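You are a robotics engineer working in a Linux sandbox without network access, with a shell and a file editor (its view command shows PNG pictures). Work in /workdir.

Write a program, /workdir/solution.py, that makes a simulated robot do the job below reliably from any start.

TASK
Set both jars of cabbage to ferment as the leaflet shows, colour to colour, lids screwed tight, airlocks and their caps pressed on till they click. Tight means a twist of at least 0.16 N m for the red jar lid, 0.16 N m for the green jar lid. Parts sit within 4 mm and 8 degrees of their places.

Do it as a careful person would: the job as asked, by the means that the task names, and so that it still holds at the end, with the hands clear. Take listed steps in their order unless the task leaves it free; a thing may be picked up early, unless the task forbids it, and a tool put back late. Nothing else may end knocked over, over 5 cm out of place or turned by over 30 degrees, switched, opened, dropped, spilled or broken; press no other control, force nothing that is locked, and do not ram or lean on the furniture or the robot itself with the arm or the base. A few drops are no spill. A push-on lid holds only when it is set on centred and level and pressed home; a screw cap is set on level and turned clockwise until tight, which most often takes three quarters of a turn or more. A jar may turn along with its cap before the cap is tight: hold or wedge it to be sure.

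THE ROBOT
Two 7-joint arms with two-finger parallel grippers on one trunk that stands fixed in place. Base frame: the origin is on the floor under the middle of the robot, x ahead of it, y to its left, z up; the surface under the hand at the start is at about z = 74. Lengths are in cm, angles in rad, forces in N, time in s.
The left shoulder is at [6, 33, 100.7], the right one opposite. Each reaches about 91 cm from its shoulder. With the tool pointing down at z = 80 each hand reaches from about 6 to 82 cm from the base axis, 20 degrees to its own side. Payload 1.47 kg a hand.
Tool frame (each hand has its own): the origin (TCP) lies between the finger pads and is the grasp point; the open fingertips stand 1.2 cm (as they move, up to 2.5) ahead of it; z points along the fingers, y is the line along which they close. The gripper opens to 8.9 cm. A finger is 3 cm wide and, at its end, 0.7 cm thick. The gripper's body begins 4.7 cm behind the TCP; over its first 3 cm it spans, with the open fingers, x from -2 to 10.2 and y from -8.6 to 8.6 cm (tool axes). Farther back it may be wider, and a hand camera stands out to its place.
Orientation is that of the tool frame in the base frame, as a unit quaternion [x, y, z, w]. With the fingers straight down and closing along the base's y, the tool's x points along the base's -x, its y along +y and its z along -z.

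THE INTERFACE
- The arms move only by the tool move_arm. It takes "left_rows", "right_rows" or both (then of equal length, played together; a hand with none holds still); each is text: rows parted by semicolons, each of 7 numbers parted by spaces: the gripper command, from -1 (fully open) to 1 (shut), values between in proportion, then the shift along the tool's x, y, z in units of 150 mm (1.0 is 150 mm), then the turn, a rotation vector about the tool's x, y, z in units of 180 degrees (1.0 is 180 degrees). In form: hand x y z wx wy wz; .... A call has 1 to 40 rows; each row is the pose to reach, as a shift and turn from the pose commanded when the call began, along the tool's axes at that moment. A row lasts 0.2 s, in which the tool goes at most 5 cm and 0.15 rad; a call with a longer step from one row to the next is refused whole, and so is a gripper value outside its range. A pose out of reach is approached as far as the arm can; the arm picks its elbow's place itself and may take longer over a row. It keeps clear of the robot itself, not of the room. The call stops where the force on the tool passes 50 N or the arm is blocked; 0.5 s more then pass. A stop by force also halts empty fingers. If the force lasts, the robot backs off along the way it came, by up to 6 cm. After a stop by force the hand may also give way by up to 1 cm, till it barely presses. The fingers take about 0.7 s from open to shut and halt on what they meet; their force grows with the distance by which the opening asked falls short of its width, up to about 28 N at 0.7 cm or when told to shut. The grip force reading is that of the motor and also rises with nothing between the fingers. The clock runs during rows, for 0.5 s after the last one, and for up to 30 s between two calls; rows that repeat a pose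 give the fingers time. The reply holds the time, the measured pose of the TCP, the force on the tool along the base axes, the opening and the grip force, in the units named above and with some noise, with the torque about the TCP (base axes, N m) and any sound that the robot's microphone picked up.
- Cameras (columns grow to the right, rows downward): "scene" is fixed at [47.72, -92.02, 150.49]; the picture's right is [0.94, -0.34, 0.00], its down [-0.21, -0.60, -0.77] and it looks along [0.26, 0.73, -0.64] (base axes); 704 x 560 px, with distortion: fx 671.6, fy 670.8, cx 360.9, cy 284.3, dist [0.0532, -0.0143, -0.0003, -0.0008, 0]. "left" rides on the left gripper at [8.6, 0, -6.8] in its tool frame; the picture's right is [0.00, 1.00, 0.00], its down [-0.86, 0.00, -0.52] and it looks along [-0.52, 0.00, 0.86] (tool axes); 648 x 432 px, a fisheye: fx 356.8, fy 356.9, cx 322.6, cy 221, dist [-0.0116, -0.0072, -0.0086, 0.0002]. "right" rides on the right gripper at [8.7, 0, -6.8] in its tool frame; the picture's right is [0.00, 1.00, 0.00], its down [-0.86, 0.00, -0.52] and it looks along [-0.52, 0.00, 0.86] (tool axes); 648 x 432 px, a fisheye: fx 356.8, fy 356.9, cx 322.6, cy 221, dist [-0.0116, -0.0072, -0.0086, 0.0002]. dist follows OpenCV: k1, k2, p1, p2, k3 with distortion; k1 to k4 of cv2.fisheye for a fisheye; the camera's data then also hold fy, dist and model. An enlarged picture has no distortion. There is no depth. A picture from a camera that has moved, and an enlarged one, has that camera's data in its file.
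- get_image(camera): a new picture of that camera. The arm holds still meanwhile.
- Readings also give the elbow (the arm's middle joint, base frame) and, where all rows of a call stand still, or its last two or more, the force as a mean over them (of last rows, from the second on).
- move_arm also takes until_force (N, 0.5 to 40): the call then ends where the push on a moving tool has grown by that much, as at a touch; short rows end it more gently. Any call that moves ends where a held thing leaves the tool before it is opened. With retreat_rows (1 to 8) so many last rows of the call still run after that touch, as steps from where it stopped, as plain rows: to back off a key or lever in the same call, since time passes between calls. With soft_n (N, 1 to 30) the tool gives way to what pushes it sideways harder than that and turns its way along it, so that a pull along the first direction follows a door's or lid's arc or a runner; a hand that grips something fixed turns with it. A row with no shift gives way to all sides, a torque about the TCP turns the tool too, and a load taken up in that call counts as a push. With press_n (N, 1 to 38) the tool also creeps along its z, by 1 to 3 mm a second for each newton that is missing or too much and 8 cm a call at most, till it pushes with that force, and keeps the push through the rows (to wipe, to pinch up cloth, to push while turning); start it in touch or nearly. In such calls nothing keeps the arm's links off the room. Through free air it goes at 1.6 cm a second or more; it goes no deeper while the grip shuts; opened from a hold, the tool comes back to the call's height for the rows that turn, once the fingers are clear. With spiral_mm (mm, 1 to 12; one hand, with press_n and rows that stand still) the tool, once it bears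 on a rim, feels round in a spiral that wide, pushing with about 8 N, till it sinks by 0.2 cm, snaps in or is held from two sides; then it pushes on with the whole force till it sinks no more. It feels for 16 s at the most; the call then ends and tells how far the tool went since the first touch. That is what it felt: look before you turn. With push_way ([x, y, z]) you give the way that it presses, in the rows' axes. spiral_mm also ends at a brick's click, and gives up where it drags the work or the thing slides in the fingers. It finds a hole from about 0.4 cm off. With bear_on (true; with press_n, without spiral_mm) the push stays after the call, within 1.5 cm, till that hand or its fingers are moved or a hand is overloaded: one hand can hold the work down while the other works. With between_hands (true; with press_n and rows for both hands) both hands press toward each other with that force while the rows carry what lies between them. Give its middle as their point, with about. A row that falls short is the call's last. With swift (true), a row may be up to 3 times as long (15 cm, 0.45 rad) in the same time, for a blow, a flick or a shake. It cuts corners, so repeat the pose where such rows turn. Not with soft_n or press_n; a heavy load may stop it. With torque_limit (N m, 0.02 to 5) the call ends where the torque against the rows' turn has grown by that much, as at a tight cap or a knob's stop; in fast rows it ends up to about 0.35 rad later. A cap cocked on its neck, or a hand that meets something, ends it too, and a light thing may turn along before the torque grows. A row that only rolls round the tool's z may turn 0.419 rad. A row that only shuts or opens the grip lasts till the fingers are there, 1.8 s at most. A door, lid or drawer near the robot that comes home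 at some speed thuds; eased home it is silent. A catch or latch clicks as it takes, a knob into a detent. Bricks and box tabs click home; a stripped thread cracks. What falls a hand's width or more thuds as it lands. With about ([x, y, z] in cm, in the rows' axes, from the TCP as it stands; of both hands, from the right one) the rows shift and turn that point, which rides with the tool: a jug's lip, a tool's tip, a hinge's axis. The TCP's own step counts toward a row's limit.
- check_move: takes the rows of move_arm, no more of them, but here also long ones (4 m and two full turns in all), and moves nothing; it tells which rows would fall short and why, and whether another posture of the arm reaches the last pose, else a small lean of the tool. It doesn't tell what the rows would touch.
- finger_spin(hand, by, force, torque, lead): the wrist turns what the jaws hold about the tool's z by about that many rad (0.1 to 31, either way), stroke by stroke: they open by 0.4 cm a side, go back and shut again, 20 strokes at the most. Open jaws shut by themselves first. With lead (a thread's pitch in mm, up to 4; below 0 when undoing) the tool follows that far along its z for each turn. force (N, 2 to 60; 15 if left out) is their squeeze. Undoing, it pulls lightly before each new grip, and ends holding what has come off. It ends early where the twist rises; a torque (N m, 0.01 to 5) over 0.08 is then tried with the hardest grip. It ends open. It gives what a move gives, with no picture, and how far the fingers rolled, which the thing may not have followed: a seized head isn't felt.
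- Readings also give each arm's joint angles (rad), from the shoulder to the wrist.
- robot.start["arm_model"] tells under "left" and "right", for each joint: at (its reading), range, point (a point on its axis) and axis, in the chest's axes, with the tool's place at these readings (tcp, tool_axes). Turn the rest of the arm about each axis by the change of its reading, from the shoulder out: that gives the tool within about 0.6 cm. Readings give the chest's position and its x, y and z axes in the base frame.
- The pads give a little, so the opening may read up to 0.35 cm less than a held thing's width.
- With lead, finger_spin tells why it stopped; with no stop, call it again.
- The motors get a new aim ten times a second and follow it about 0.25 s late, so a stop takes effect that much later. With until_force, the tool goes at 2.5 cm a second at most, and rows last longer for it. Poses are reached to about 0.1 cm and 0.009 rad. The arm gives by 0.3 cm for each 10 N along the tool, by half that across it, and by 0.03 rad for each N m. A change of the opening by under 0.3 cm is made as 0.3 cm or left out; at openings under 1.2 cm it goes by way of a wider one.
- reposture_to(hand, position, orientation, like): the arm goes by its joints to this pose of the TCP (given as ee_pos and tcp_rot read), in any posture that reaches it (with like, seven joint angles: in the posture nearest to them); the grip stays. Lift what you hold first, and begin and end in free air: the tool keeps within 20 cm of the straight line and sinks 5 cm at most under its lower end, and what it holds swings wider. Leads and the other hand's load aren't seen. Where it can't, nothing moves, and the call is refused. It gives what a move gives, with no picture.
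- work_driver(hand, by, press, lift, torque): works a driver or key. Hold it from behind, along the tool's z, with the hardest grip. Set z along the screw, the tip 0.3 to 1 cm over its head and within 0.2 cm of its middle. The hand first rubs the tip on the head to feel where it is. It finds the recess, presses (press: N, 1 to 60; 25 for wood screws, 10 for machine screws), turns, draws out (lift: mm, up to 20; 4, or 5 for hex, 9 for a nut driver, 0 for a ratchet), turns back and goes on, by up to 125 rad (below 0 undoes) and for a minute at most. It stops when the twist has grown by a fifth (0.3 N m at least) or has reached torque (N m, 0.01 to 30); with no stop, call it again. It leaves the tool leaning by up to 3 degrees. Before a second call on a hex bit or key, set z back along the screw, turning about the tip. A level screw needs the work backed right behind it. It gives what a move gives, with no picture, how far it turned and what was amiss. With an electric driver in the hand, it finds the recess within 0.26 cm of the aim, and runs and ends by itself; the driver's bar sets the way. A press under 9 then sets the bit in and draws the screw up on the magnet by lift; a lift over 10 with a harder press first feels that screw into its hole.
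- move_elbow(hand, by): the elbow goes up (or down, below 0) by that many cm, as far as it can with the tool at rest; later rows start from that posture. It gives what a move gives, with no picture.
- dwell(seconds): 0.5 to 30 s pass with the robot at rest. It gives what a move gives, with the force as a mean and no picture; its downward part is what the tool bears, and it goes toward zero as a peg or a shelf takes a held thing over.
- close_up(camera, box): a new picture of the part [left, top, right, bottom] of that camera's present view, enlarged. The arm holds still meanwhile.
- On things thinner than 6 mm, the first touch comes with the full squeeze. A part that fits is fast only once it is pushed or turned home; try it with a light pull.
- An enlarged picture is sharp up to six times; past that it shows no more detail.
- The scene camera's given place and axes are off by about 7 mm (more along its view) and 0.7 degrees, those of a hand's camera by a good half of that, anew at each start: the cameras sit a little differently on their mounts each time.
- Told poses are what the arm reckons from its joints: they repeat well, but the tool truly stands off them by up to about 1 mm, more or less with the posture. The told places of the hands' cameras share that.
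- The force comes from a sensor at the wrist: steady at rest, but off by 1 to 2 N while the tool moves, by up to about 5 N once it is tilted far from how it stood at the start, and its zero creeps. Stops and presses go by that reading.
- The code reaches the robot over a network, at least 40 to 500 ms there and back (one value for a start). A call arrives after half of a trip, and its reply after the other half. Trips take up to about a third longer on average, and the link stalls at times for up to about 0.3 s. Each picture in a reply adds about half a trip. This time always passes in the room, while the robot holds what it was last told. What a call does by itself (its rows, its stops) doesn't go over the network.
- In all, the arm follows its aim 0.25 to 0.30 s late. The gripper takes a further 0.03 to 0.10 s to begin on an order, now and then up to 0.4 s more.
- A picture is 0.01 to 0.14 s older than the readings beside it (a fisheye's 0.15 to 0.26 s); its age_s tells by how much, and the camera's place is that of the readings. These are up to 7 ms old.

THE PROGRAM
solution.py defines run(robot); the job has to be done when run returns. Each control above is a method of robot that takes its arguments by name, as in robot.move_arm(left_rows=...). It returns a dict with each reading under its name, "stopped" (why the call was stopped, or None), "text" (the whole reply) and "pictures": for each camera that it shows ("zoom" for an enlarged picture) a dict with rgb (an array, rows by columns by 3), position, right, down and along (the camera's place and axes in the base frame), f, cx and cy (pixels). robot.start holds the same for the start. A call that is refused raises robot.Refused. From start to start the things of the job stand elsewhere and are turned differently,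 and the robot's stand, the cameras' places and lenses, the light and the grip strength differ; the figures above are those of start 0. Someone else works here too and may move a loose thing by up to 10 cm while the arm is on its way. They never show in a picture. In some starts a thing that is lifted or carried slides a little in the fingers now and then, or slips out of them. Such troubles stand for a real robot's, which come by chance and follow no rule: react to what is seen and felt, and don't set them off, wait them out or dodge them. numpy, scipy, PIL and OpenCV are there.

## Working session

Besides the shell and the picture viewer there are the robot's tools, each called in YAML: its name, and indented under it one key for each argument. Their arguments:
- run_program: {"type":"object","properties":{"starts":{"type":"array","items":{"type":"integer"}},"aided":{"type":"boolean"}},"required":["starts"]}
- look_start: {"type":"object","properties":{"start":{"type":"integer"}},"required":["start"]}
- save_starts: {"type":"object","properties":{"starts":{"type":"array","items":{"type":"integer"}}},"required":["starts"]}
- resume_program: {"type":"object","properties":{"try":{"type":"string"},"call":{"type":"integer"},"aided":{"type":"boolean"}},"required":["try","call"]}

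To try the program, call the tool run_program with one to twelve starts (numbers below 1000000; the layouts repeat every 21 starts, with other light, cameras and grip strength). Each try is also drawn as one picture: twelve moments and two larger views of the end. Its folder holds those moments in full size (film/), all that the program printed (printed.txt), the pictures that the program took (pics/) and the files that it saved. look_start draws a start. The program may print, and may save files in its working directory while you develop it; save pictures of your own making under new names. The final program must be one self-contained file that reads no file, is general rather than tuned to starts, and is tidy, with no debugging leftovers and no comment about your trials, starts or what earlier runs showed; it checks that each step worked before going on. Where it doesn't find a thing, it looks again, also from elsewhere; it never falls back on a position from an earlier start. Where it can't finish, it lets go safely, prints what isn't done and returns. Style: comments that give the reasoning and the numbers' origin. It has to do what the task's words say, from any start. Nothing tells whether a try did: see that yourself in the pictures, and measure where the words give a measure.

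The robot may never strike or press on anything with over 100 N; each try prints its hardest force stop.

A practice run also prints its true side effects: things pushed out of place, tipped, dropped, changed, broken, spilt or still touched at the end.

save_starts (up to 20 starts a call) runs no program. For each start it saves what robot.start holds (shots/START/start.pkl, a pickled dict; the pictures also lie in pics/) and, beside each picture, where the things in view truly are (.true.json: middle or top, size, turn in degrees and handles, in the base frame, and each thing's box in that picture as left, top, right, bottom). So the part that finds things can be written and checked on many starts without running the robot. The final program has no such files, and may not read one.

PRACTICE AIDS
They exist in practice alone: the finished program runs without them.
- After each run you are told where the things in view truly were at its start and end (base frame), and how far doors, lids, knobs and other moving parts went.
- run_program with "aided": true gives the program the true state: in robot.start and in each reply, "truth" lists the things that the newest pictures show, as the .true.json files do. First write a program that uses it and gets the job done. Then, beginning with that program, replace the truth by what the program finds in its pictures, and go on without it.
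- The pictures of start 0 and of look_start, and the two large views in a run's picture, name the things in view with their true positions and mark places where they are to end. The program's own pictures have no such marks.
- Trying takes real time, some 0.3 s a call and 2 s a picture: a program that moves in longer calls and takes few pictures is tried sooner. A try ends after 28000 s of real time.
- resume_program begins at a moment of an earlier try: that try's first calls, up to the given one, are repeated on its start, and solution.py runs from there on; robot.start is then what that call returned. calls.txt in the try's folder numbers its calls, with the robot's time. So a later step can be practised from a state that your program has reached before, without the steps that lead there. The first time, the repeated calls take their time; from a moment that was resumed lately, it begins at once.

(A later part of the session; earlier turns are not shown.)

```bash
cd /workdir && cat src/a_geometry.py src/b_calibrate.py src/c_shapes.py
```

```text
"""Sets two jars of cabbage to ferment, in the order of the leaflet.

Each jar goes into the pocket with the dots of its colour; then come the weights, the lids,
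the airlocks, the floats and the caps. Every step runs the same way:

1. find the part by fitting its outline to close pictures;
2. choose a hand and a hold that suit both its place and its seat;
3. measure the seat and the held part with the same camera, and lower the part to a touch;
4. screw a lid till the twist is felt, or press an airlock or a cap till the click is heard;
5. look whether the part sits.

Whatever goes otherwise is a setback: the hands are freed and the step is taken afresh.
Lengths are in cm, angles in rad and forces in N; poses are 4 x 4 matrices in the base frame.
Costs and their weights only rank choices against each other.
"""
import time
from collections import Counter, deque, namedtuple
from contextlib import contextmanager
from itertools import product

import cv2
import numpy as np
from scipy import ndimage
from scipy.optimize import least_squares
from scipy.spatial.transform import Rotation

TABLE = 74.0   # the height of its top, from the task
SIDE = {"left": 1, "right": -1}
UP = np.array([0.0, 0.0, 1.0])


# ---------------------------------------------------------------- geometry

def unit(v):
    v = np.asarray(v, float)
    return v / np.maximum(np.linalg.norm(v, axis=-1, keepdims=True), 1e-12)


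def pose(rot=np.eye(3), at=(0, 0, 0)):
    """4 x 4 pose; both arguments may be stacks."""
    rot, at = np.asarray(rot, float), np.asarray(at, float)
    out = np.zeros(np.broadcast_shapes(rot.shape[:-2], at.shape[:-1]) + (4, 4))
    out[..., :3, :3], out[..., :3, 3], out[..., 3, 3] = rot, at, 1
    return out


def turn(axis, angle):
    """Pose(s) turned about axis 0, 1 or 2."""
    angle = np.asarray(angle, float)
    i, j = (axis + 1) % 3, (axis + 2) % 3
    out = np.tile(np.eye(4), angle.shape + (1, 1))
    out[..., i, i] = out[..., j, j] = np.cos(angle)
    out[..., j, i], out[..., i, j] = np.sin(angle), -np.sin(angle)
    return out


def inverse(T):
    rot = np.swapaxes(T[..., :3, :3], -1, -2)
    return pose(rot, -(rot @ T[..., :3, 3:])[..., 0])


def shifted(T, by):
    return pose(T[..., :3, :3], T[..., :3, 3] + by)


def apply(T, points):
    """Points (n x 3) carried by pose(s) T."""
    return np.asarray(points, float) @ np.swapaxes(T[..., :3, :3], -1, -2) + T[..., None, :3, 3]


def nudge(v):
    """Pose from a shift and a rotation vector."""
    return pose(Rotation.from_rotvec(v[3:]).as_matrix(), v[:3])


def offset(A, B):
    """Shift and rotation vector that lead from pose A to pose B, in A's axes."""
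    D = inverse(A) @ B
    return np.r_[D[:3, 3], Rotation.from_matrix(D[:3, :3]).as_rotvec()]


def frame(z, x_hint, at=(0, 0, 0)):
    """Pose(s) with the given z axis and the x axis nearest to x_hint."""
    z = unit(z)
    y = unit(np.cross(z, x_hint))
    return pose(np.stack([np.cross(y, z), y, np.broadcast_to(z, y.shape)], -1), at)


def angle_between(a, b):
    return np.arccos(np.clip(np.sum(unit(a) * unit(b), -1), -1, 1))


def rosette(radius, count):
    """Level shifts: none, and then so many round a circle."""
    angles = np.linspace(0, 2 * np.pi, count, endpoint=False)
    return np.vstack([np.zeros(3), radius * turn(2, angles)[:, :3, 0]])


class Arm:
    """Kinematics of one arm with its third joint at zero.

    That keeps the elbow straight above the line from shoulder to wrist, so it
    never swings out toward whatever stands beside the robot. The link lengths
    are those of robot.start["arm_model"] with all joints turned to zero.
    """
    UPPER = np.array([5.25, 0, 29.3])
    FORE = np.array([-7.75, 0, 34.25])
    HAND = np.array([-7.6, 0, 24.7])
    FLIP = turn(2, np.pi)
    STRETCH = 64.7   # shoulder to wrist; the straight arm measures 64.9

    def __init__(self, hand, start):
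        self.shoulder = np.add(start["arm_model"][hand]["point"][0], start["chest position"])
        self.signs = np.where(np.arange(7) % 2, 1, -SIDE[hand])
        # No camera sees the room beside the robot, so the arms swing out no farther than the
        # parts make them. Both elbows' housings stand 13 cm out to the left.
        self.outward = {"left": 0.25, "right": 0.7}[hand]
        self.shunned = []   # postures on the way to which the arm has met something

    def allow(self, point):
        """Lets the arm swing far enough out to work at this point."""
        x, y, _ = point - self.shoulder
        self.outward = max(self.outward, 0.15 - self.signs[0] * np.arctan2(y, x))

    def forward(self, q):
        """Tool pose(s), elbow and wrist for joint angles q."""
        q = np.asarray(q) * self.signs
        elbow = (pose(at=self.shoulder) @ turn(2, q[..., 0]) @ turn(1, q[..., 1])
                 @ turn(2, q[..., 2]) @ pose(at=self.UPPER))
        wrist = elbow @ turn(1, q[..., 3]) @ pose(at=self.FORE)
        tool = (wrist @ turn(2, q[..., 4]) @ turn(1, q[..., 5]) @ pose(at=self.HAND)
                @ turn(2, q[..., 6]) @ self.FLIP)
        return tool, elbow[..., :3, 3], wrist[..., :3, 3]

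    def carry_wrist(self, T, roll):
        """For tool poses T and a roll of the last joint: heading, lift and elbow angle, the
        wrist's distance, and how far the wrist's hinge is from being square to the forearm."""
        upper, fore = np.linalg.norm(self.UPPER), np.linalg.norm(self.FORE)
        upper_lean, fore_lean = (np.arctan2(v[0], v[2]) for v in (self.UPPER, self.FORE))
        x, y, z, at = np.moveaxis(T[..., :3, :], (-1, -2), (0, 1))
        cos, sin = np.cos(roll), np.sin(roll)
        wrist = at - self.HAND[2] * z + self.HAND[0] * (x * cos - y * sin)
        hinge = x * sin + y * cos
        span = np.linalg.norm(wrist, axis=0)
        bend = np.arccos(np.clip((span**2 - upper**2 - fore**2) / (2 * upper * fore), -1, 1))
        heading = np.arctan2(wrist[1], wrist[0])
        lift = (np.arccos(wrist[2] / span) - upper_lean
                - np.arctan2(fore * np.sin(bend), upper + fore * np.cos(bend)))
        elbow = bend + upper_lean - fore_lean
        skew = (np.sin(lift + elbow) * (hinge[0] * np.cos(heading) + hinge[1] * np.sin(heading))
                + np.cos(lift + elbow) * hinge[2])
        return heading, lift, elbow, span, skew

    def solve(self, T):
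        """Joint angles for tool pose(s) T, and a strain: 0 at ease, inf out of reach."""
        shape, T = T.shape[:-2], shifted(T, -self.shoulder).reshape(-1, 4, 4)
        # The wrist lies beside the tool's axis, so the roll has to be found by trial:
        # a coarse scan for the skew's zeros, then the rule of false position.
        rolls = np.linspace(-2.85, 2.85, 13)
        skew = self.carry_wrist(T[:, None], rolls)[-1]
        which, k = np.nonzero((skew[:, :-1] > 0) != (skew[:, 1:] > 0))
        a, roll, at_a, at_roll = rolls[k], rolls[k + 1], skew[which, k], skew[which, k + 1]
        for _ in range(6):
            new = roll - at_roll * (roll - a) / (at_roll - at_a + 1e-15)
            heading, lift, elbow, span, skew = self.carry_wrist(T[which], new)
            crossed = (skew > 0) != (at_roll > 0)
            a, at_a = np.where(crossed, roll, a), np.where(crossed, at_roll, at_a / 2)
            roll, at_roll = new, skew
        M = turn(1, -lift - elbow) @ turn(2, -heading) @ T[which] @ self.FLIP @ turn(2, -roll)
        twist, nod = np.arctan2(-M[:, 0, 1], M[:, 1, 1]), np.arctan2(-M[:, 2, 0], M[:, 2, 2])
        q = np.stack([heading, lift, 0 * lift, elbow, twist, nod, roll], -1) * self.signs
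        # Well inside the joints' ranges, with the whole arm ahead of the trunk.
        fine = ((span < self.STRETCH) & (np.abs(skew) < 0.005) & (lift > -0.6) & (elbow < 2.75)
                & (q[:, 0] > -self.outward) & (q[:, 0] < 1.05) & (nod > -1.3) & (nod < 2.45)
                & (np.abs(twist) < np.where(nod > 0.5, 2.2, 1.3)))
        strain = (np.maximum(span - 62.5, 0) ** 2 * 0.2 + np.clip(0.6 - nod, 0, 0.6) * 2
                  + np.maximum(nod - 2.1, 0) * 2 + np.maximum(np.abs(roll) - 1.9, 0)
                  + np.maximum(np.abs(twist) - 1.0, 0) + 0.03 * np.abs(roll)
                  + sum(9 * (np.abs(q - bad).max(1) < 0.3) for bad in self.shunned))
        postures, strains = np.zeros((len(T), 7)), np.full(len(T), np.inf)
        order = np.flatnonzero(fine)[np.argsort(strain[fine])]
        solved, first = np.unique(which[order], return_index=True)
        postures[solved], strains[solved] = q[order[first]], strain[order[first]]
        return postures.reshape(*shape, 7), strains.reshape(shape)


class View:
    """A picture with its camera: pose T (x right, y down, z along) and lens."""

    def __init__(self, picture, camera, carrier=None):
        self.camera, self.rgb = camera, picture["rgb"]
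        self.gain = np.ones(3) / 255
        self.hidden = np.zeros(self.rgb.shape[:2], np.uint8)
        self.T = frame(picture["along"], picture["right"], picture["position"])
        self.carrier = self.T if carrier is None else carrier   # the tool that the camera rides on
        self.mount = inverse(self.carrier) @ self.T
        self.f = np.array([picture["f"], picture.get("fy", picture["f"])])
        self.centre = np.array([picture["cx"], picture["cy"]]) - 0.5   # told from the corner
        self.fisheye = picture.get("model") == "fisheye"
        self.dist = np.array(picture.get("dist", np.zeros(5)), float)
        self.size = np.array(self.rgb.shape[1::-1])

    def correct(self, error):
        """Take the camera's mounting error (a pose in its carrier's frame) into account."""
        self.T = self.carrier @ error @ self.mount
        return self

    def bend(self, local):
        """Pixels of points given in the camera's own axes."""
        k = self.dist
        if self.fisheye:
            r = np.maximum(np.hypot(local[..., 0], local[..., 1]), 1e-9)
            a = np.minimum(np.arctan2(r, local[..., 2]), 1.35)   # beyond the corners
            b = a * a
            scale = a * (1 + b * (k[0] + b * (k[1] + b * (k[2] + b * k[3])))) / r
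        else:
            depth = np.maximum(local[..., 2], 1e-3)
            b = np.minimum((local[..., 0] ** 2 + local[..., 1] ** 2) / depth**2, 1)
            scale = (1 + b * (k[0] + b * k[1])) / depth   # the tangential terms stay under a pixel
        return local[..., :2] * scale[..., None] * self.f + self.centre

    def project(self, points):
        return self.bend((np.asarray(points) - self.T[:3, 3]) @ self.T[:3, :3])

    def local_rays(self, pixels):
        K = np.array([[self.f[0], 0, self.centre[0]], [0, self.f[1], self.centre[1]], [0, 0, 1]])
        undistort = cv2.fisheye.undistortPoints if self.fisheye else cv2.undistortPoints
        flat = undistort(np.array(pixels, float).reshape(-1, 1, 2), K, self.dist)[:, 0]
        return unit(np.c_[flat, np.ones(len(flat))])

    def shows(self, pixels, margin=0):
        return np.all((pixels >= margin) & (pixels <= self.size - 1 - margin), -1)


# ------------------------------------------------------------- calibration

def calibrate(views):
    """Mounting error of each camera, from features that two pictures share.

    The errors are chosen so that the two rays to a feature meet. Rolling the wrist
    between pictures reveals the sideways error; the height comes from the features
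    that lie on the table top.
    """
    sift = cv2.SIFT_create(1500, contrastThreshold=0.01, enable_precise_upscale=True)
    matcher = cv2.BFMatcher()
    features, pairs = [], []
    for view in views:
        keys, codes = sift.detectAndCompute(cv2.cvtColor(view.rgb, cv2.COLOR_RGB2GRAY), None)
        features.append((view.local_rays(cv2.KeyPoint_convert(keys)), codes))
    for i, (rays, codes) in enumerate(features):
        for j, (other_rays, other_codes) in enumerate(features[:i]):
            pairs += [(i, j, *rays[a.queryIdx], *other_rays[a.trainIdx])
                      for a, b in matcher.knnMatch(codes, other_codes, 2)
                      if a.distance < 0.8 * b.distance]
    pairs = np.array(pairs)
    first, second = pairs[:, :2].astype(int).T
    places = {view.camera: pose(at=view.mount[:3, 3]) for view in views}

    def errors(x):
        return {camera: place @ nudge(v) @ inverse(place)
                for (camera, place), v in zip(places.items(), x.reshape(-1, 6))}

    def meeting(x):
        error = errors(x)
        T = np.array([view.correct(error[view.camera]).T for view in views])
        a = (T[first, :3, :3] @ pairs[:, 2:5, None])[..., 0]
        b = (T[second, :3, :3] @ pairs[:, 5:8, None])[..., 0]
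        base, normal = T[second, :3, 3] - T[first, :3, 3], np.cross(a, b)
        spread = np.linalg.norm(normal, axis=1) + 1e-9
        far = np.sum(np.cross(base, b) * normal, 1) / spread**2
        return np.sum(base * normal, 1) / spread, T[first, 2, 3] + far * a[:, 2] - TABLE, spread

    x = np.zeros(6 * len(places))
    expected = np.tile([0.5] * 3 + [0.008] * 3, len(places))   # as the robot's description says
    for gate in (3.0, 0.8, 0.35, 0.25):   # by which two rays may miss; it weeds out false matches
        gap, height, spread = meeting(x)
        matched = (np.abs(gap) < gate) & (height > -3) & (height < 28)
        on_table = matched & (np.abs(height) < 0.7) & (spread > 0.3) & (gate < 0.5)

        def residuals(x):
            gap, height, _ = meeting(x)
            r = np.r_[gap[matched], (height * spread)[on_table] * 2] * 4 / gate
            return np.r_[np.sign(r) * np.sqrt(np.log1p(r * r)) * gate * 2, x / expected]

        x = least_squares(residuals, x, x_scale=expected).x
    meeting(x)
    return errors(x)


# ------------------------------------------------------------------ shapes

class Piece:
    """A convex piece: a rectangle of half sides `flats`, grown by a radius at each height.

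    `colour` is what the cameras look for ("own": the colour of the set; "thin": the same, but
    see-through; None: clear glass or plain wood). A piece that `faces` some way shows from
    that side only.
    """

    def __init__(self, colour, profile, flats=(0, 0), at=(0, 0, 0), lean=0.0, faces=None):
        self.colour, self.flats, self.faces = colour, np.array(flats, float), faces
        self.place = pose(at=at) @ turn(0, lean)
        radii, heights = np.array(profile, float).T
        self.radius, self.low, self.high = radii.max(), heights.min(), heights.max()
        around = (np.arange(48) + 0.5) * np.pi / 24
        ring = np.c_[np.cos(around), np.sin(around)]
        self.points = apply(self.place, np.unique(np.vstack(
            [np.c_[np.sign(ring) * flats + r * ring, np.full(48, z)] for r, z in profile]), axis=0))
        self.solid = min(self.high - self.low, self.radius + self.flats.min()) > 0   # else a print
        self.within = inverse(self.place)

    def distance(self, points):
        x, y, z = apply(self.within, points).T
        x, y = np.abs(x) - self.flats[0], np.abs(y) - self.flats[1]
        return corner(corner(x, y) - self.radius, np.maximum(z - self.high, self.low - z))


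def corner(a, b):
    """Signed distance from a corner, given those from its two sides."""
    return np.hypot(np.maximum(a, 0), np.maximum(b, 0)) + np.minimum(np.maximum(a, b), 0)


# The set's parts as measured in enlarged pictures, in cm. Each has its origin in the
# middle of its foot and its z axis up when it is in use.
# A profile is a list of radii, each with its height.
POCKET = 6.2   # from the stand's middle, red at -x
BOARD = 1.6   # a board's thickness
SHAPES = {
    "jar": [Piece("cabbage", [(1.04, 0.6), (1.04, 10.1)], (1.67, 1.67)),
            Piece("cabbage", [(1.04, 10.1)], (1.67, 1.67), faces=UP),
            Piece(None, [(1.7, 0), (1.7, 11.0)], (1.3, 1.3)),
            Piece(None, [(2.65, 11.0), (2.65, 13.7)])]
           + [Piece(colour, [(0, low), (0, high)], (1.9, 0), (0, 3 * s, 0), faces=(0, s, 0))
              for colour, low, high in (("paper", 4.5, 7.0), ("own", 7.0, 7.5)) for s in (1, -1)],
    "weight": [Piece("grey", [(2.09, 0), (2.19, 0.1), (2.19, 1.06), (2.09, 1.16)]),
               Piece("grey", [(0.1, 1.16), (0.1, 3.0), (0.01, 3.1)], (1.15, 0.26), faces=UP)],
    "lid": [Piece("own", [(2.98, 0.02), (2.98, 1.72), (2.88, 1.82)]),
            Piece("dark", [(0.95, 1.8), (0.95, 2.52), (0.85, 2.62)], faces=UP)],
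    "airlock": [Piece("thin", [(0.78, 1.1), (1.6, 1.7), (1.58, 7.08)]),
                Piece("thin", [(0.29, 0), (0.42, 0.2), (0.42, 1.1)], faces=-UP)],
    "float": [Piece("grey", [(1.085, 0.03), (1.085, 3.77), (0.1, 3.9)])],
    # What shows of a float that is in its airlock.
    "dome": [Piece("grey", [(1.085, 3.7), (1.085, 3.77), (0.1, 3.9)])],
    "cap": [Piece("own", [(1.9, 0), (1.91, 1.3), (0.1, 1.44)])],
    "stand": [Piece(colour, [(0.7, 3.2)], at=(x, y, 0), faces=UP)
              for colour, x in (("red", -POCKET), ("green", POCKET)) for y in (-4.4, 4.4)]
             + [Piece(None, [(1.0, 0), (1.0, 3.2)], (11.5, 4.5))],
    "board": [Piece("board", [(1.5, 0), (1.5, BOARD)], (11.25, 13.5))],
    # The strip of table that it hides, the leaning sheet, and the prop behind it.
    "leaflet": [Piece("paper", [(0, 0.8)], (21, 5), (0, 5, 0), faces=-UP),
                Piece("paper", [(0.1, 0), (0.1, 30.5)], (20.9, 0), lean=-np.pi / 6),
                Piece(None, [(0.1, 0), (0.1, 12)], (20.9, 5), (0, 14, 0))],
}
CABBAGE = {"red": "purple", "green": "pale"}
OVER = turn(0, np.pi)


class Thing:
    """Something on the table, of a kind in SHAPES, at the pose T."""

    def __init__(self, kind, colour=None, T=None):
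        self.kind, self.colour, self.T = kind, colour, T
        self.fell = False
        self.pieces = SHAPES[kind]
        self.solids = [piece for piece in self.pieces if piece.solid]
        names = {"own": colour, "thin": f"thin {colour}", "cabbage": CABBAGE.get(colour)}
        self.marks = [(piece, names.get(piece.colour, piece.colour))
                      for piece in self.pieces if piece.colour]
        self.points = np.vstack([piece.points for piece in self.solids])
        self.middle = (self.points.min(0) + self.points.max(0)) / 2
        self.pivot = pose(at=(self.pieces[0].points.min(0) + self.pieces[0].points.max(0)) / 2)
        self.over = self.pivot @ OVER @ inverse(self.pivot)   # end for end, on the spot
        self.radius = np.linalg.norm(self.points - self.middle, axis=1).max()

    def __str__(self):
        return f"{self.colour} {self.kind}" if self.colour else self.kind

    @property
    def main_colour(self):
        return self.marks[0][1].split()[-1]

    @property
    def centre(self):
        return apply(self.T, [self.middle])[0]

    def distance(self, points):
        local = apply(inverse(self.T), points)
        return np.min([piece.distance(local) for piece in self.solids], axis=0)


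def tip_ahead(opening):
    """How far the fingertips stand ahead of the TCP; they swing on links of 5.5 cm."""
    return np.sqrt(5.5**2 - (opening / 2 - 0.9) ** 2) - 3.0


def finger_blocks(opening):
    """Corners of the pads and of the thicker parts behind them, in the tool frame."""
    tip, inner = tip_ahead(opening), opening / 2
    profiles = ((1.5, [(0, 0), (0.65, 0), (0, -4.5), (0.65, -4.5)]),
                (0.8, [(0, -1.4), (1.3, -1.4), (0, -5.5), (1.3, -5.5)]),
                (0.9, [(1.0, -3.8), (2.0, -4.2), (4.6, -7.5), (0.5, -8.0)]))
    return [np.array([(x, s * (inner + y), tip + z) for y, z in profile for x in (-half, half)])
            for half, profile in profiles for s in (1, -1)]
```

```bash
cd /workdir && cat src/d_vision.py src/e_search.py src/f_world.py
```

```text
# ------------------------------------------------------------------ vision

# Hue ramps in degrees (none, full, full, none) once the table's colour is balanced.
HUES = {"purple": (-80, -60, -14, -3), "red": (-14, -7, 11, 19), "wood": (14, 21, 39, 45),
        "pale": (41, 49, 72, 90), "green": (70, 92, 152, 168),
        # One see-through wall shifts the hue of the wood behind it by 10 to 20 degrees only.
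        "thin red": (-14, -7, 18, 25), "thin green": (39, 47, 152, 168)}
TABLE_TINT = np.array([1.38, 1.0, 0.535])   # red, green and blue in neutral light
PAPER_TINT = np.array([1.03, 1.0, 0.945])


def likeness(rgb, colours):
    """How much each pixel (floats, 0 to 1) looks like each of the colours."""
    hue, saturation, value = cv2.split(cv2.cvtColor(rgb, cv2.COLOR_RGB2HSV))
    hue = np.where(hue > 240, hue - 360, hue)

    def ramp(x, none, full):
        return np.clip((x - none) / (full - none), 0, 1)

    def like(colour):
        if colour == "dark":
            return ramp(value, 0.45, 0.32) * ramp(saturation, 0.45, 0.3)
        if colour == "paper":
            return ramp(saturation, 0.34, 0.2) * ramp(value, 0.2, 0.3)
        if colour == "grey":   # cooler than the glare on wood
            return like("paper") * ramp(rgb[..., 2] / (rgb[..., 0] + 1e-3), 0.7, 0.9)
        if colour == "other":
            return 1 - like("wood")
        if colour == "board":   # pinker than the table
            return like("wood") * ramp(rgb[..., 2] / (rgb[..., 1] + 1e-3), 0.55, 0.69)
        a, b, c, d = HUES[colour]
        return (np.minimum(ramp(hue, a, b), ramp(hue, d, c))
                * ramp(saturation, 0.12, 0.22) * ramp(value, 0.06, 0.12))

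    return np.stack([like(colour) for colour in colours], -1)


def colours_at(view, pixels):
    pixels = np.float32(pixels)
    return np.float32(cv2.remap(view.rgb, pixels, None, cv2.INTER_LINEAR) * view.gain)


def white_balance(views):
    """A camera's colour gains. The table, which fills most of the pictures, tells them roughly;
    what then comes out nearly white, mostly the leaflet, tells them to a few per cent."""
    spots = np.stack(np.meshgrid(np.arange(46.0, 90), np.arange(-62.0, 50), [TABLE]), -1)[:, :, 0]
    table, bright = [], []
    for view in views:
        pixels = view.project(spots)
        x, y = pixels[view.shows(pixels)].astype(int).T
        table.append(view.rgb[y, x] + 1.0)
        coarse = cv2.blur(view.rgb, (4, 4))[::4, ::4]
        bright.append(coarse[(coarse[..., 1] > 75) & (coarse.max(-1) < 250)])
    table, bright = (rgb / rgb[:, 1:2] for rgb in map(np.vstack, (table, bright)))
    table = table[table[:, 2] < np.percentile(table[:, 2], 40)]   # neither boards nor glare
    paper = np.median(table, 0) / TABLE_TINT * PAPER_TINT
    for _ in range(4):
        paper = np.median(np.vstack([paper, bright[np.abs(bright / paper - 1).max(1) < 0.2]]), 0)
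    return PAPER_TINT / paper / 255


def cover(view, blocks):
    """Marks the parts of the picture that these convex sets of points hide."""
    for block in blocks:
        pixels = view.project((block[:, None] + block[::1 + len(block) // 8]).reshape(-1, 3) / 2)
        hull = cv2.convexHull(np.int32(np.clip(pixels, -5000, 5000)))
        cv2.fillConvexPoly(view.hidden, hull, 1)
        per_cm = view.f[0] / max(np.linalg.norm(block[0] - view.T[:3, 3]), 12)
        cv2.polylines(view.hidden, [hull], True, 1, 1 + int(0.4 * per_cm))


def in_sight(view, pixels):
    x, y = np.clip(pixels, 0, view.size - 1).astype(int).T
    return view.shows(pixels, 2) & (view.hidden[y, x].T == 0)


def outline(thing, T, view):
    """Points on the thing's outline as the view sees it, with outward normals and colours."""
    eye = (view.T[:3, 3] - T[:3, 3]) @ T[:3, :3]
    axes = T[:3, :3].T @ view.T[:3, :3]

    def flat(points):
        local = (points - eye) @ axes
        return np.float32(local[:, :2] / np.maximum(local[:, 2:], 0.1))

    rims = []
    for index, (piece, _) in enumerate(thing.marks):
        in_front = piece.faces is not None and unit(eye - piece.points[0]) @ piece.faces > 0.3
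        if in_front or piece.solid:
            hull = cv2.convexHull(flat(piece.points), returnPoints=False)[:, 0]
            rims.append((index, in_front, piece.points[np.r_[hull, hull[0]]]))
    out = []
    for index, in_front, rim in rims:
        along = np.r_[0, np.cumsum(np.linalg.norm(np.diff(flat(rim), axis=0), axis=1))]
        count = int(4 + 9 * np.sqrt(along[-1] * np.linalg.norm(eye - rim[0])))
        stops = np.interp((np.arange(count) + 0.5) / count * along[-1], along, np.arange(len(rim)))
        edge = np.minimum(stops.astype(int), len(rim) - 2)
        tangent = rim[edge + 1] - rim[edge]
        points = rim[edge] + tangent * (stops - edge)[:, None]
        inner = np.zeros(count, bool)   # behind another piece
        for other, _, other_rim in rims:
            if other != index and not in_front and thing.marks[other][0].solid:
                corners = flat(other_rim)
                side = unit(np.diff(corners, axis=0)) @ [[0, -1], [1, 0]]
                inner |= np.all(flat(points) @ side.T < np.sum(corners[:-1] * side, 1) + 0.002, 1)
        out.append(np.c_[points, tangent, np.full(count, index), inner])
    out = np.vstack(out + [np.zeros((0, 8))])
    normals = unit(np.cross(out[:, 3:6], out[:, :3] - eye)) @ T[:3, :3].T
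    points = apply(T, out[:, :3])
    keep = in_sight(view, view.project(points)) & (out[:, 7] == 0)
    return points[keep], normals[keep], out[keep, 6].astype(int)


def find_edges(thing, T, view, reach):
    """Looks across the outline, `reach` cm each way, for the step from the thing's colour.

    Gives the outline's points and normals, how far out the edge lies, and how clear it is.
    """
    points, normals, marks = outline(thing, T, view)
    if len(points) == 0:
        return points, normals, np.zeros(0), np.zeros(0)
    pixel = np.linalg.norm(points[0] - view.T[:3, 3]) / view.f[0]
    step = max(reach / 8, 0.6 * pixel)
    across = points[:, None] + normals[:, None] * (np.arange(-11, 12) * step)[:, None]
    rgb = colours_at(view, view.project(across))
    names = sorted({colour for _, colour in thing.marks})
    rows = np.arange(len(points))
    like = likeness(rgb, names)[rows, :, np.array([names.index(c) for _, c in thing.marks])[marks]]
    like = (like[:, :-2] + like[:, 1:-1] + like[:, 2:]) / 3
    inside, outside = like[:, :-4], like[:, 4:]
    change = np.linalg.norm(rgb[:, 4:-2] - rgb[:, 2:-4], axis=-1)
    nearness = 1 - (np.arange(-8, 9) / 14) ** 2
    likely = np.sqrt(change) * (inside + 0.05) * (1.2 - outside) * nearness
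    best = 1 + np.argmax(likely[:, 1:-1], 1)
    before, at, after = (change[rows, best + k] for k in (-1, 0, 1))
    fraction = np.clip((after - before) / np.maximum(2 * (2 * at - before - after), 1e-3), -1, 1)
    clear = inside[rows, best] * np.maximum(1 - outside[rows, best], np.minimum(3 * at, 0.5))
    return points, normals, (best - 8 + fraction) * step, clear


def fit(thing, T, views, reaches, spread=(3, 3, 3, 1, 1, 1), axes=np.eye(3)):
    """Moves the pose T till the thing's outline lies on the pictures' edges.

    `spread` tells how far T may be off (cm and rad, along the given axes). Gives the pose
    and, for each point of the outline, how well the pictures bear it out (0 to 1).
    """
    first = pivot = T @ thing.pivot
    into = np.kron(np.eye(2), T[:3, :3].T @ axes)
    pull = into / np.square(spread) @ into.T
    for reach in reaches:
        normal, right = pull.copy(), pull @ offset(pivot, first)
        agreed = []
        for view in views:
            points, normals, gaps, clear = find_edges(thing, T, view, reach)
            if len(gaps) < 8:
                continue
            # An edge is found to 0.7 pixels, and the shapes are true to 0.03 cm.
            noise = 0.03 + 0.7 * np.linalg.norm(pivot[:3, 3] - view.T[:3, 3]) / view.f[0]
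            normals = normals @ T[:3, :3]
            J = np.c_[normals, np.cross((points - pivot[:3, 3]) @ T[:3, :3], normals)]
            # Each picture may be shifted as a whole by what is left of its camera's error.
            shift, play = np.zeros(3), 0.2 if view.camera == "scene" else 0.06
            for _ in range(3):
                left = gaps - normals @ shift
                weights = clear / (1 + (left / (noise + reach / 4)) ** 2) ** 2 / noise**2
                A, b = J.T * weights @ J, J.T * weights @ gaps
                share = np.linalg.inv(A[:3, :3] + np.eye(3) / play**2)
                shift = share @ b[:3]
            normal += A - A[:, :3] @ share @ A[:3]
            right += b - A[:, :3] @ shift
            agreed.append(clear * np.exp(-(left / (noise + 0.06)) ** 2 / 2 - shift @ shift / 0.5))
        if not agreed:
            return T, np.zeros(1)
        damping = np.diag([1, 1, 1, 30, 30, 30])   # for turns that the outline does not show
        pivot = pivot @ nudge(np.linalg.solve(normal + damping, right))
        T = pivot @ inverse(thing.pivot)
    return T, np.concatenate(agreed)


def merit(agreed):
    """A sum, not a mean: a pose that accounts for a further mark beats one that hides it."""
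    return np.sum(agreed - 0.25)


# ------------------------------------------------------------------ search

def headings(count, span=np.pi, lying=False):
    return list(turn(2, np.linspace(0, span, count, endpoint=False)) @ turn(0, np.pi / 2 * lying))


CELL = 0.5
GRID = np.stack(np.meshgrid(np.arange(34, 108, CELL), np.arange(-90, 76, CELL), [TABLE],
                            indexing="ij"), -1)[:, :, 0]   # the table, as far as the hands reach
FIXTURES = ("stand", "board", "leaflet")   # these always stand flat on the table
# The ways in which a thing may rest, each with the headings that are worth telling apart.
RESTING = {"stand": [headings(60, 2 * np.pi)], "board": [headings(18)],
           "leaflet": [headings(24, -np.pi)],   # it faces the robot
           "jar": [headings(3, np.pi / 2), headings(12, lying=True)],
           "airlock": [headings(1), headings(12, lying=True)],
           "float": [headings(1), headings(6, lying=True)],
           "lid": [headings(1)], "cap": [headings(1)], "weight": [headings(1)]}
# The score from which a fit counts: about 60 % of what the thing gets in good pictures.
# Clear glass gets less than coloured plastic.
SURE = dict(stand=0.4, jar=0.33, weight=0.4, lid=0.55, airlock=0.5, float=0.5, cap=0.55)
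SLIDING = (9, 9, 1e-3, 1e-4, 1e-4, 1)   # the spread of a pose that stays flat on its support
# Turns that change a part's outline so little that a fit may stop short of them.
LEANS = [turn(axis, angle) for axis in (0, 1) for angle in (-0.55, 0.55)]
OVER_STRIPE = pose(at=(0, 0, 3.8)) @ OVER   # end for end about the stripe on a jar's label
ALIKE = {"jar": [R @ S for R in headings(4) for S in (np.eye(4), OVER, OVER_STRIPE)],
         "airlock": [OVER], "float": [], "lid": LEANS + [OVER], "cap": LEANS,
         "weight": [R @ S for R in LEANS + [np.eye(4)] for S in headings(4)]}


def cell_of(T):
    cell = np.round((T[:2, 3] - GRID[0, 0, :2]) / CELL).astype(int)
    return tuple(np.clip(cell, 0, np.subtract(GRID.shape[:2], 1)))


class Votes:
    """Maps of levels over the table: the share of the pictures that show a colour there."""
    COLOURS = ("red", "green", "purple", "pale", "grey", "paper", "board", "other")

    def __init__(self, views):
        self.views, self.levels = views, {}

    def share(self, colour, height):
        level = round(height / 0.8)
        if level not in self.levels:
            total, seen = 0, 0
            for view in self.views:
                pixels = view.project(GRID + UP * level * 0.8)
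                shown = np.float32(in_sight(view, pixels))[..., None]
                total = total + likeness(colours_at(view, pixels), self.COLOURS) * shown
                seen = seen + shown
            self.levels[level] = total / np.maximum(seen, 2)
        return self.levels[level][..., self.COLOURS.index(colour.split()[-1])]

    def guesses(self, thing, turns, support, allowed, count):
        """The likeliest poses on a support: the thing's colour within it, and none all round."""
        marks = [m for m in thing.marks if m[0].high == thing.marks[0][0].high]
        anchor = np.mean([piece.points.min(0) + piece.points.max(0) for piece, _ in marks], 0) / 2
        reach = np.arange(-int(thing.radius / CELL) - 6, int(thing.radius / CELL) + 7) * CELL
        patch = np.stack(np.meshgrid(reach, reach, [0], indexing="ij"), -1).reshape(-1, 3)
        poses, scores = [], []
        for R in turns:
            R = R @ pose(at=-anchor)
            height = support - apply(R, thing.points)[:, 2].min()
            matches = []
            for colour in {colour for _, colour in marks}:
                local = apply(inverse(R), patch)
                gap = np.min([piece.distance(local) for piece, c in marks if c == colour], 0)
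                inside, around = gap < 0.01, (gap > 0.8) & (gap < 2.6)
                if thing.kind == "leaflet":   # it hides the table behind it as well
                    around &= local[:, 1] < 2
                kernel = (inside / inside.sum() - 2 * around / around.sum()).reshape(len(reach), -1)
                matches.append(cv2.filter2D(self.share(colour, height) ** 2, -1, kernel))
            poses.append(shifted(R, UP * height))
            scores.append(np.min(matches, 0))
        best, score = np.argmax(scores, 0), np.max(scores, 0) * allowed
        found = []
        while len(found) < count and score.max() > 0.05:
            cell = np.unravel_index(np.argmax(score), score.shape)
            found.append(shifted(poses[best[cell]], GRID[cell]))
            score[np.linalg.norm(GRID - GRID[cell], axis=-1) < 1 + thing.radius * 0.7] = 0
        return found

    def search(self, thing, allowed, supports=(0, BOARD)):
        """The best pose for the thing in the allowed cells, and its score."""
        rough, trials = [], []
        supports = (0,) if thing.kind in FIXTURES else supports
        for turns, support in product(RESTING[thing.kind], supports):
            for rank, T in enumerate(self.guesses(thing, turns, support, allowed, 14)):
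                views = best_views(self.views, (T @ thing.pivot)[:3, 3])
                agreed = fit(thing, T, views, (1.2, 0.8, 0.5, 0.3))[1]
                rough.append((agreed.mean() + (rank == 0), T, views))
        for _, T, views in sorted(rough, key=lambda guess: -guess[0])[:10]:
            T, score = settle(thing, T, views)
            if allowed[cell_of(T @ thing.pivot)]:
                trials.append((T, score))
        return max(trials, key=lambda trial: trial[1], default=(None, 0))


def resting_poses(thing, T):
    """Poses near T in which the thing stands or lies flat on the table or on a board."""
    x, z, centre = T[:3, 0], T[:3, 2], (T @ thing.pivot)[:3, 3]
    if abs(z[2]) > 0.9:
        flat = frame(z * UP, x, centre)
    elif abs(z[2]) < 0.25:
        level = unit(np.cross(UP, z))
        roll = np.round(np.arctan2(x[2], x @ level) / (np.pi / 4)) * np.pi / 4   # face or bevel
        flat = frame(z * (1 - UP), level * np.cos(roll) + UP * np.sin(roll), centre)
    else:
        return []
    flat = flat @ inverse(thing.pivot)
    lowest = apply(flat, thing.points)[:, 2].min()
    return [shifted(flat, UP * (top - lowest)) for top in (TABLE, TABLE + BOARD)
            if abs(top - lowest) < 1.1]


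def settle(thing, T, views):
    """The best fit near the pose T, other ways round included, and its score."""
    if thing.kind in FIXTURES:
        flat = frame(UP, T[:3, 0], [*T[:2, 3], TABLE])
        T, agreed = fit(thing, flat, views, (2, 1.5, 1, 0.6, 0.4, 0.3), SLIDING)
        return T, agreed.mean()
    T, agreed = fit(thing, T, views, (1.5, 1.0, 0.7, 0.4, 0.2))
    for _ in range(3):
        turns = ALIKE[thing.kind]
        if thing.kind == "weight" and T[2, 2] < 0.85:   # it may be propped up by its own handle
            turns = turns + [OVER @ R for R in headings(4)]
        trials = [(T, agreed)] + [fit(thing, T @ thing.pivot @ R @ inverse(thing.pivot), views,
                                      (0.9, 0.6, 0.3, 0.2)) for R in turns]
        T, agreed = fit(thing, max(trials, key=lambda trial: merit(trial[1]))[0], views, (0.3, 0.2))
        if merit(agreed) < max(merit(trials[0][1]) + 2, 0):
            break
    # A flat pose has fewer ways to be wrong, so it wins if it fits nearly as well.
    for flat in resting_poses(thing, T):
        trial = fit(thing, flat, views, (0.6, 0.4, 0.2, 0.2), SLIDING)
        standing_jar = thing.kind == "jar" and flat[2, 2] > 0.9   # its lean hardly shows from above
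        if merit(trial[1]) > (0.7 if standing_jar else 0.88) * merit(agreed):
            T, agreed = trial
    if thing.kind not in ("jar", "weight") and abs(T[2, 2]) < 0.9999:
        T = frame(T[:3, 2], np.cross(UP, T[:3, 2]), T[:3, 3])   # round: keep its x axis level
    return T, agreed.mean()


def best_views(views, point, count=5):
    """The views that show the point largest."""
    showing = [v for v in views if in_sight(v, v.project([point]))[0]
               and v.shows(v.project(point), 12)]
    return sorted(showing, key=lambda v: np.linalg.norm(point - v.T[:3, 3]) / v.f[0])[:count]


# ------------------------------------------------------------------- world

CAMERA = (9.3, 0, -8, 2.8)   # a sphere round the hand's camera


def hand_spheres(opening, width=None):
    """The gripper with its camera as spheres (x, y, z, radius) in the tool frame.

    Fingers that are about to close to `width` are given the length that they will then have.
    """
    tip, inner = tip_ahead(opening if width is None else width), opening / 2
    knuckle = (0, 4.45 + 0.355 * opening, tip - 7.5, 1.5)
    half = ([(x, inner + y, tip, 0) for x in (-1.5, 1.5) for y in (0, 0.65)]
            + [(x, inner + 0.33, tip - z, 0.33)
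               for x in (-1.2, 0, 1.2) for z in (0.33, 1.3, 2.6, 4)]
            + [(0, inner + 0.7, tip - z, 0.7) for z in (2.0, 3.3)]
            + list(np.linspace((0, inner + 1.2, tip - 4.7, 1.1), knuckle, 4))
            + [(x, y, -6.0, 1.6) for x in (-0.7, 1.7) for y in (1.2, 3.7)]
            + [(0, 5, -8, 1.7), (0.3, 2.3, -8.5, 3.3), (0, 2, -12.5, 4.1)])
    middle = [(-4, 0, -9.2, 2), (-4, 0, -11.2, 2), CAMERA, (6.2, 0, -10.7, 2),
              (0, 0, -17, 5), (0, 0, -21, 5.4), (0, 0, -25.5, 5.4)]
    return np.vstack([half, np.multiply(half, [1, -1, 1, 1]), middle])


class World:
    """What is known to stand on the table, and how much room it leaves."""

    def __init__(self):
        self.things, self.clutter = [], None

    def known(self, without=()):
        return [thing for thing in self.things if thing.T is not None and thing not in without]

    @contextmanager
    def imagining(self, more):
        """Lets plans reckon with things that are not there yet."""
        real, self.things = self.things, self.things + more
        try:
            yield
        finally:
            self.things = real

    def map_clutter(self, votes, smallest):
        """Whatever else hides the table, up to the level at which wood is seen past it."""
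        speck = np.ones((int(smallest / CELL),) * 2)
        taken = np.ones(GRID.shape[:2], bool)
        for thing in self.known():
            taken &= thing.distance((GRID + UP * 1.5).reshape(-1, 3)).reshape(taken.shape) > 2.5
        layers = []
        for height in np.arange(6) * 3.2:
            taken = taken & (votes.share("other", height) > 0.8)
            layers += [ndimage.binary_opening(taken, speck)[::2, ::2]] * 3
        taken = np.stack(layers + [np.zeros_like(layers[0])] * 10, -1)
        self.clutter = ndimage.distance_transform_edt(~taken) - 0.5 if taken.any() else None

    def distance(self, points, without=(), table=True):
        flat = points.reshape(-1, 3)
        gap = flat[:, 2] - TABLE * table
        if self.clutter is not None:
            gap = np.minimum(gap, ndimage.map_coordinates(
                self.clutter, (flat - GRID[0, 0]).T, order=1, cval=99.0))
        x, y, z = flat.T.copy()
        for thing in self.known(without):
            corners = apply(thing.T, thing.points)
            low, high = corners.min(0) - 8, corners.max(0) + 8   # the largest sphere and a margin
            near = np.flatnonzero((z < high[2]) & (y > low[1]) & (y < high[1])
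                                  & (x > low[0]) & (x < high[0]))
            gap[near] = np.minimum(gap[near], thing.distance(flat[near]))
        return gap.reshape(points.shape[:-1])

    def gaps(self, arm, q, spheres, without=()):
        """The room left by each sphere of the hand, the wrist and the forearm, for postures q."""
        tool, elbow, wrist = arm.forward(q)
        forearm = np.stack([wrist + (elbow - wrist) * part for part in (0, 0.2, 0.4)], -2)
        gap = self.distance(np.concatenate([apply(tool, spheres[..., :3]), forearm], -2), without)
        gap[..., :-3] -= spheres[..., 3]
        gap[..., -3:] -= 7
        return gap

    def unclaimed(self, thing):
        """The cells in which the thing may be: off the clutter, off others that look the same,
        and off the leaflet, which has pictures of the parts."""
        free = self.distance(GRID + UP * 3, self.things) > 0
        for other in self.known([thing]):
            if other.kind == "leaflet":
                local = apply(inverse(other.T), GRID)
                free &= (local[..., 1] < 0) | (np.abs(local[..., 0]) > other.points[:, 0].max())
            elif other.main_colour == thing.main_colour and other.kind != "stand":
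                level = GRID.reshape(-1, 3) + UP * ((other.T @ other.pivot)[2, 3] - TABLE)
                free &= other.distance(level).reshape(free.shape) > 0.5
        return free

    def bears(self, thing):
        """Whether the thing, where it is thought to be, neither floats nor sinks into wood."""
        points = apply(thing.T, thing.points)
        hollow = [other for other in self.things if other.kind != "board"]
        return (self.distance(points, hollow).min() > -0.9
                and self.distance(points, [thing]).min() < 0.6)

    def drop(self, thing):
        """Lets the thing fall straight down, as a first guess of where to look for it."""
        thing.fell = True
        poses = shifted(thing.T, np.outer(np.arange(0, 60, 0.4), -UP))
        gaps = self.distance(apply(poses, thing.points[::5]), [thing]).min(1)
        thing.T = poses[np.argmax(gaps < 0.2)]
```

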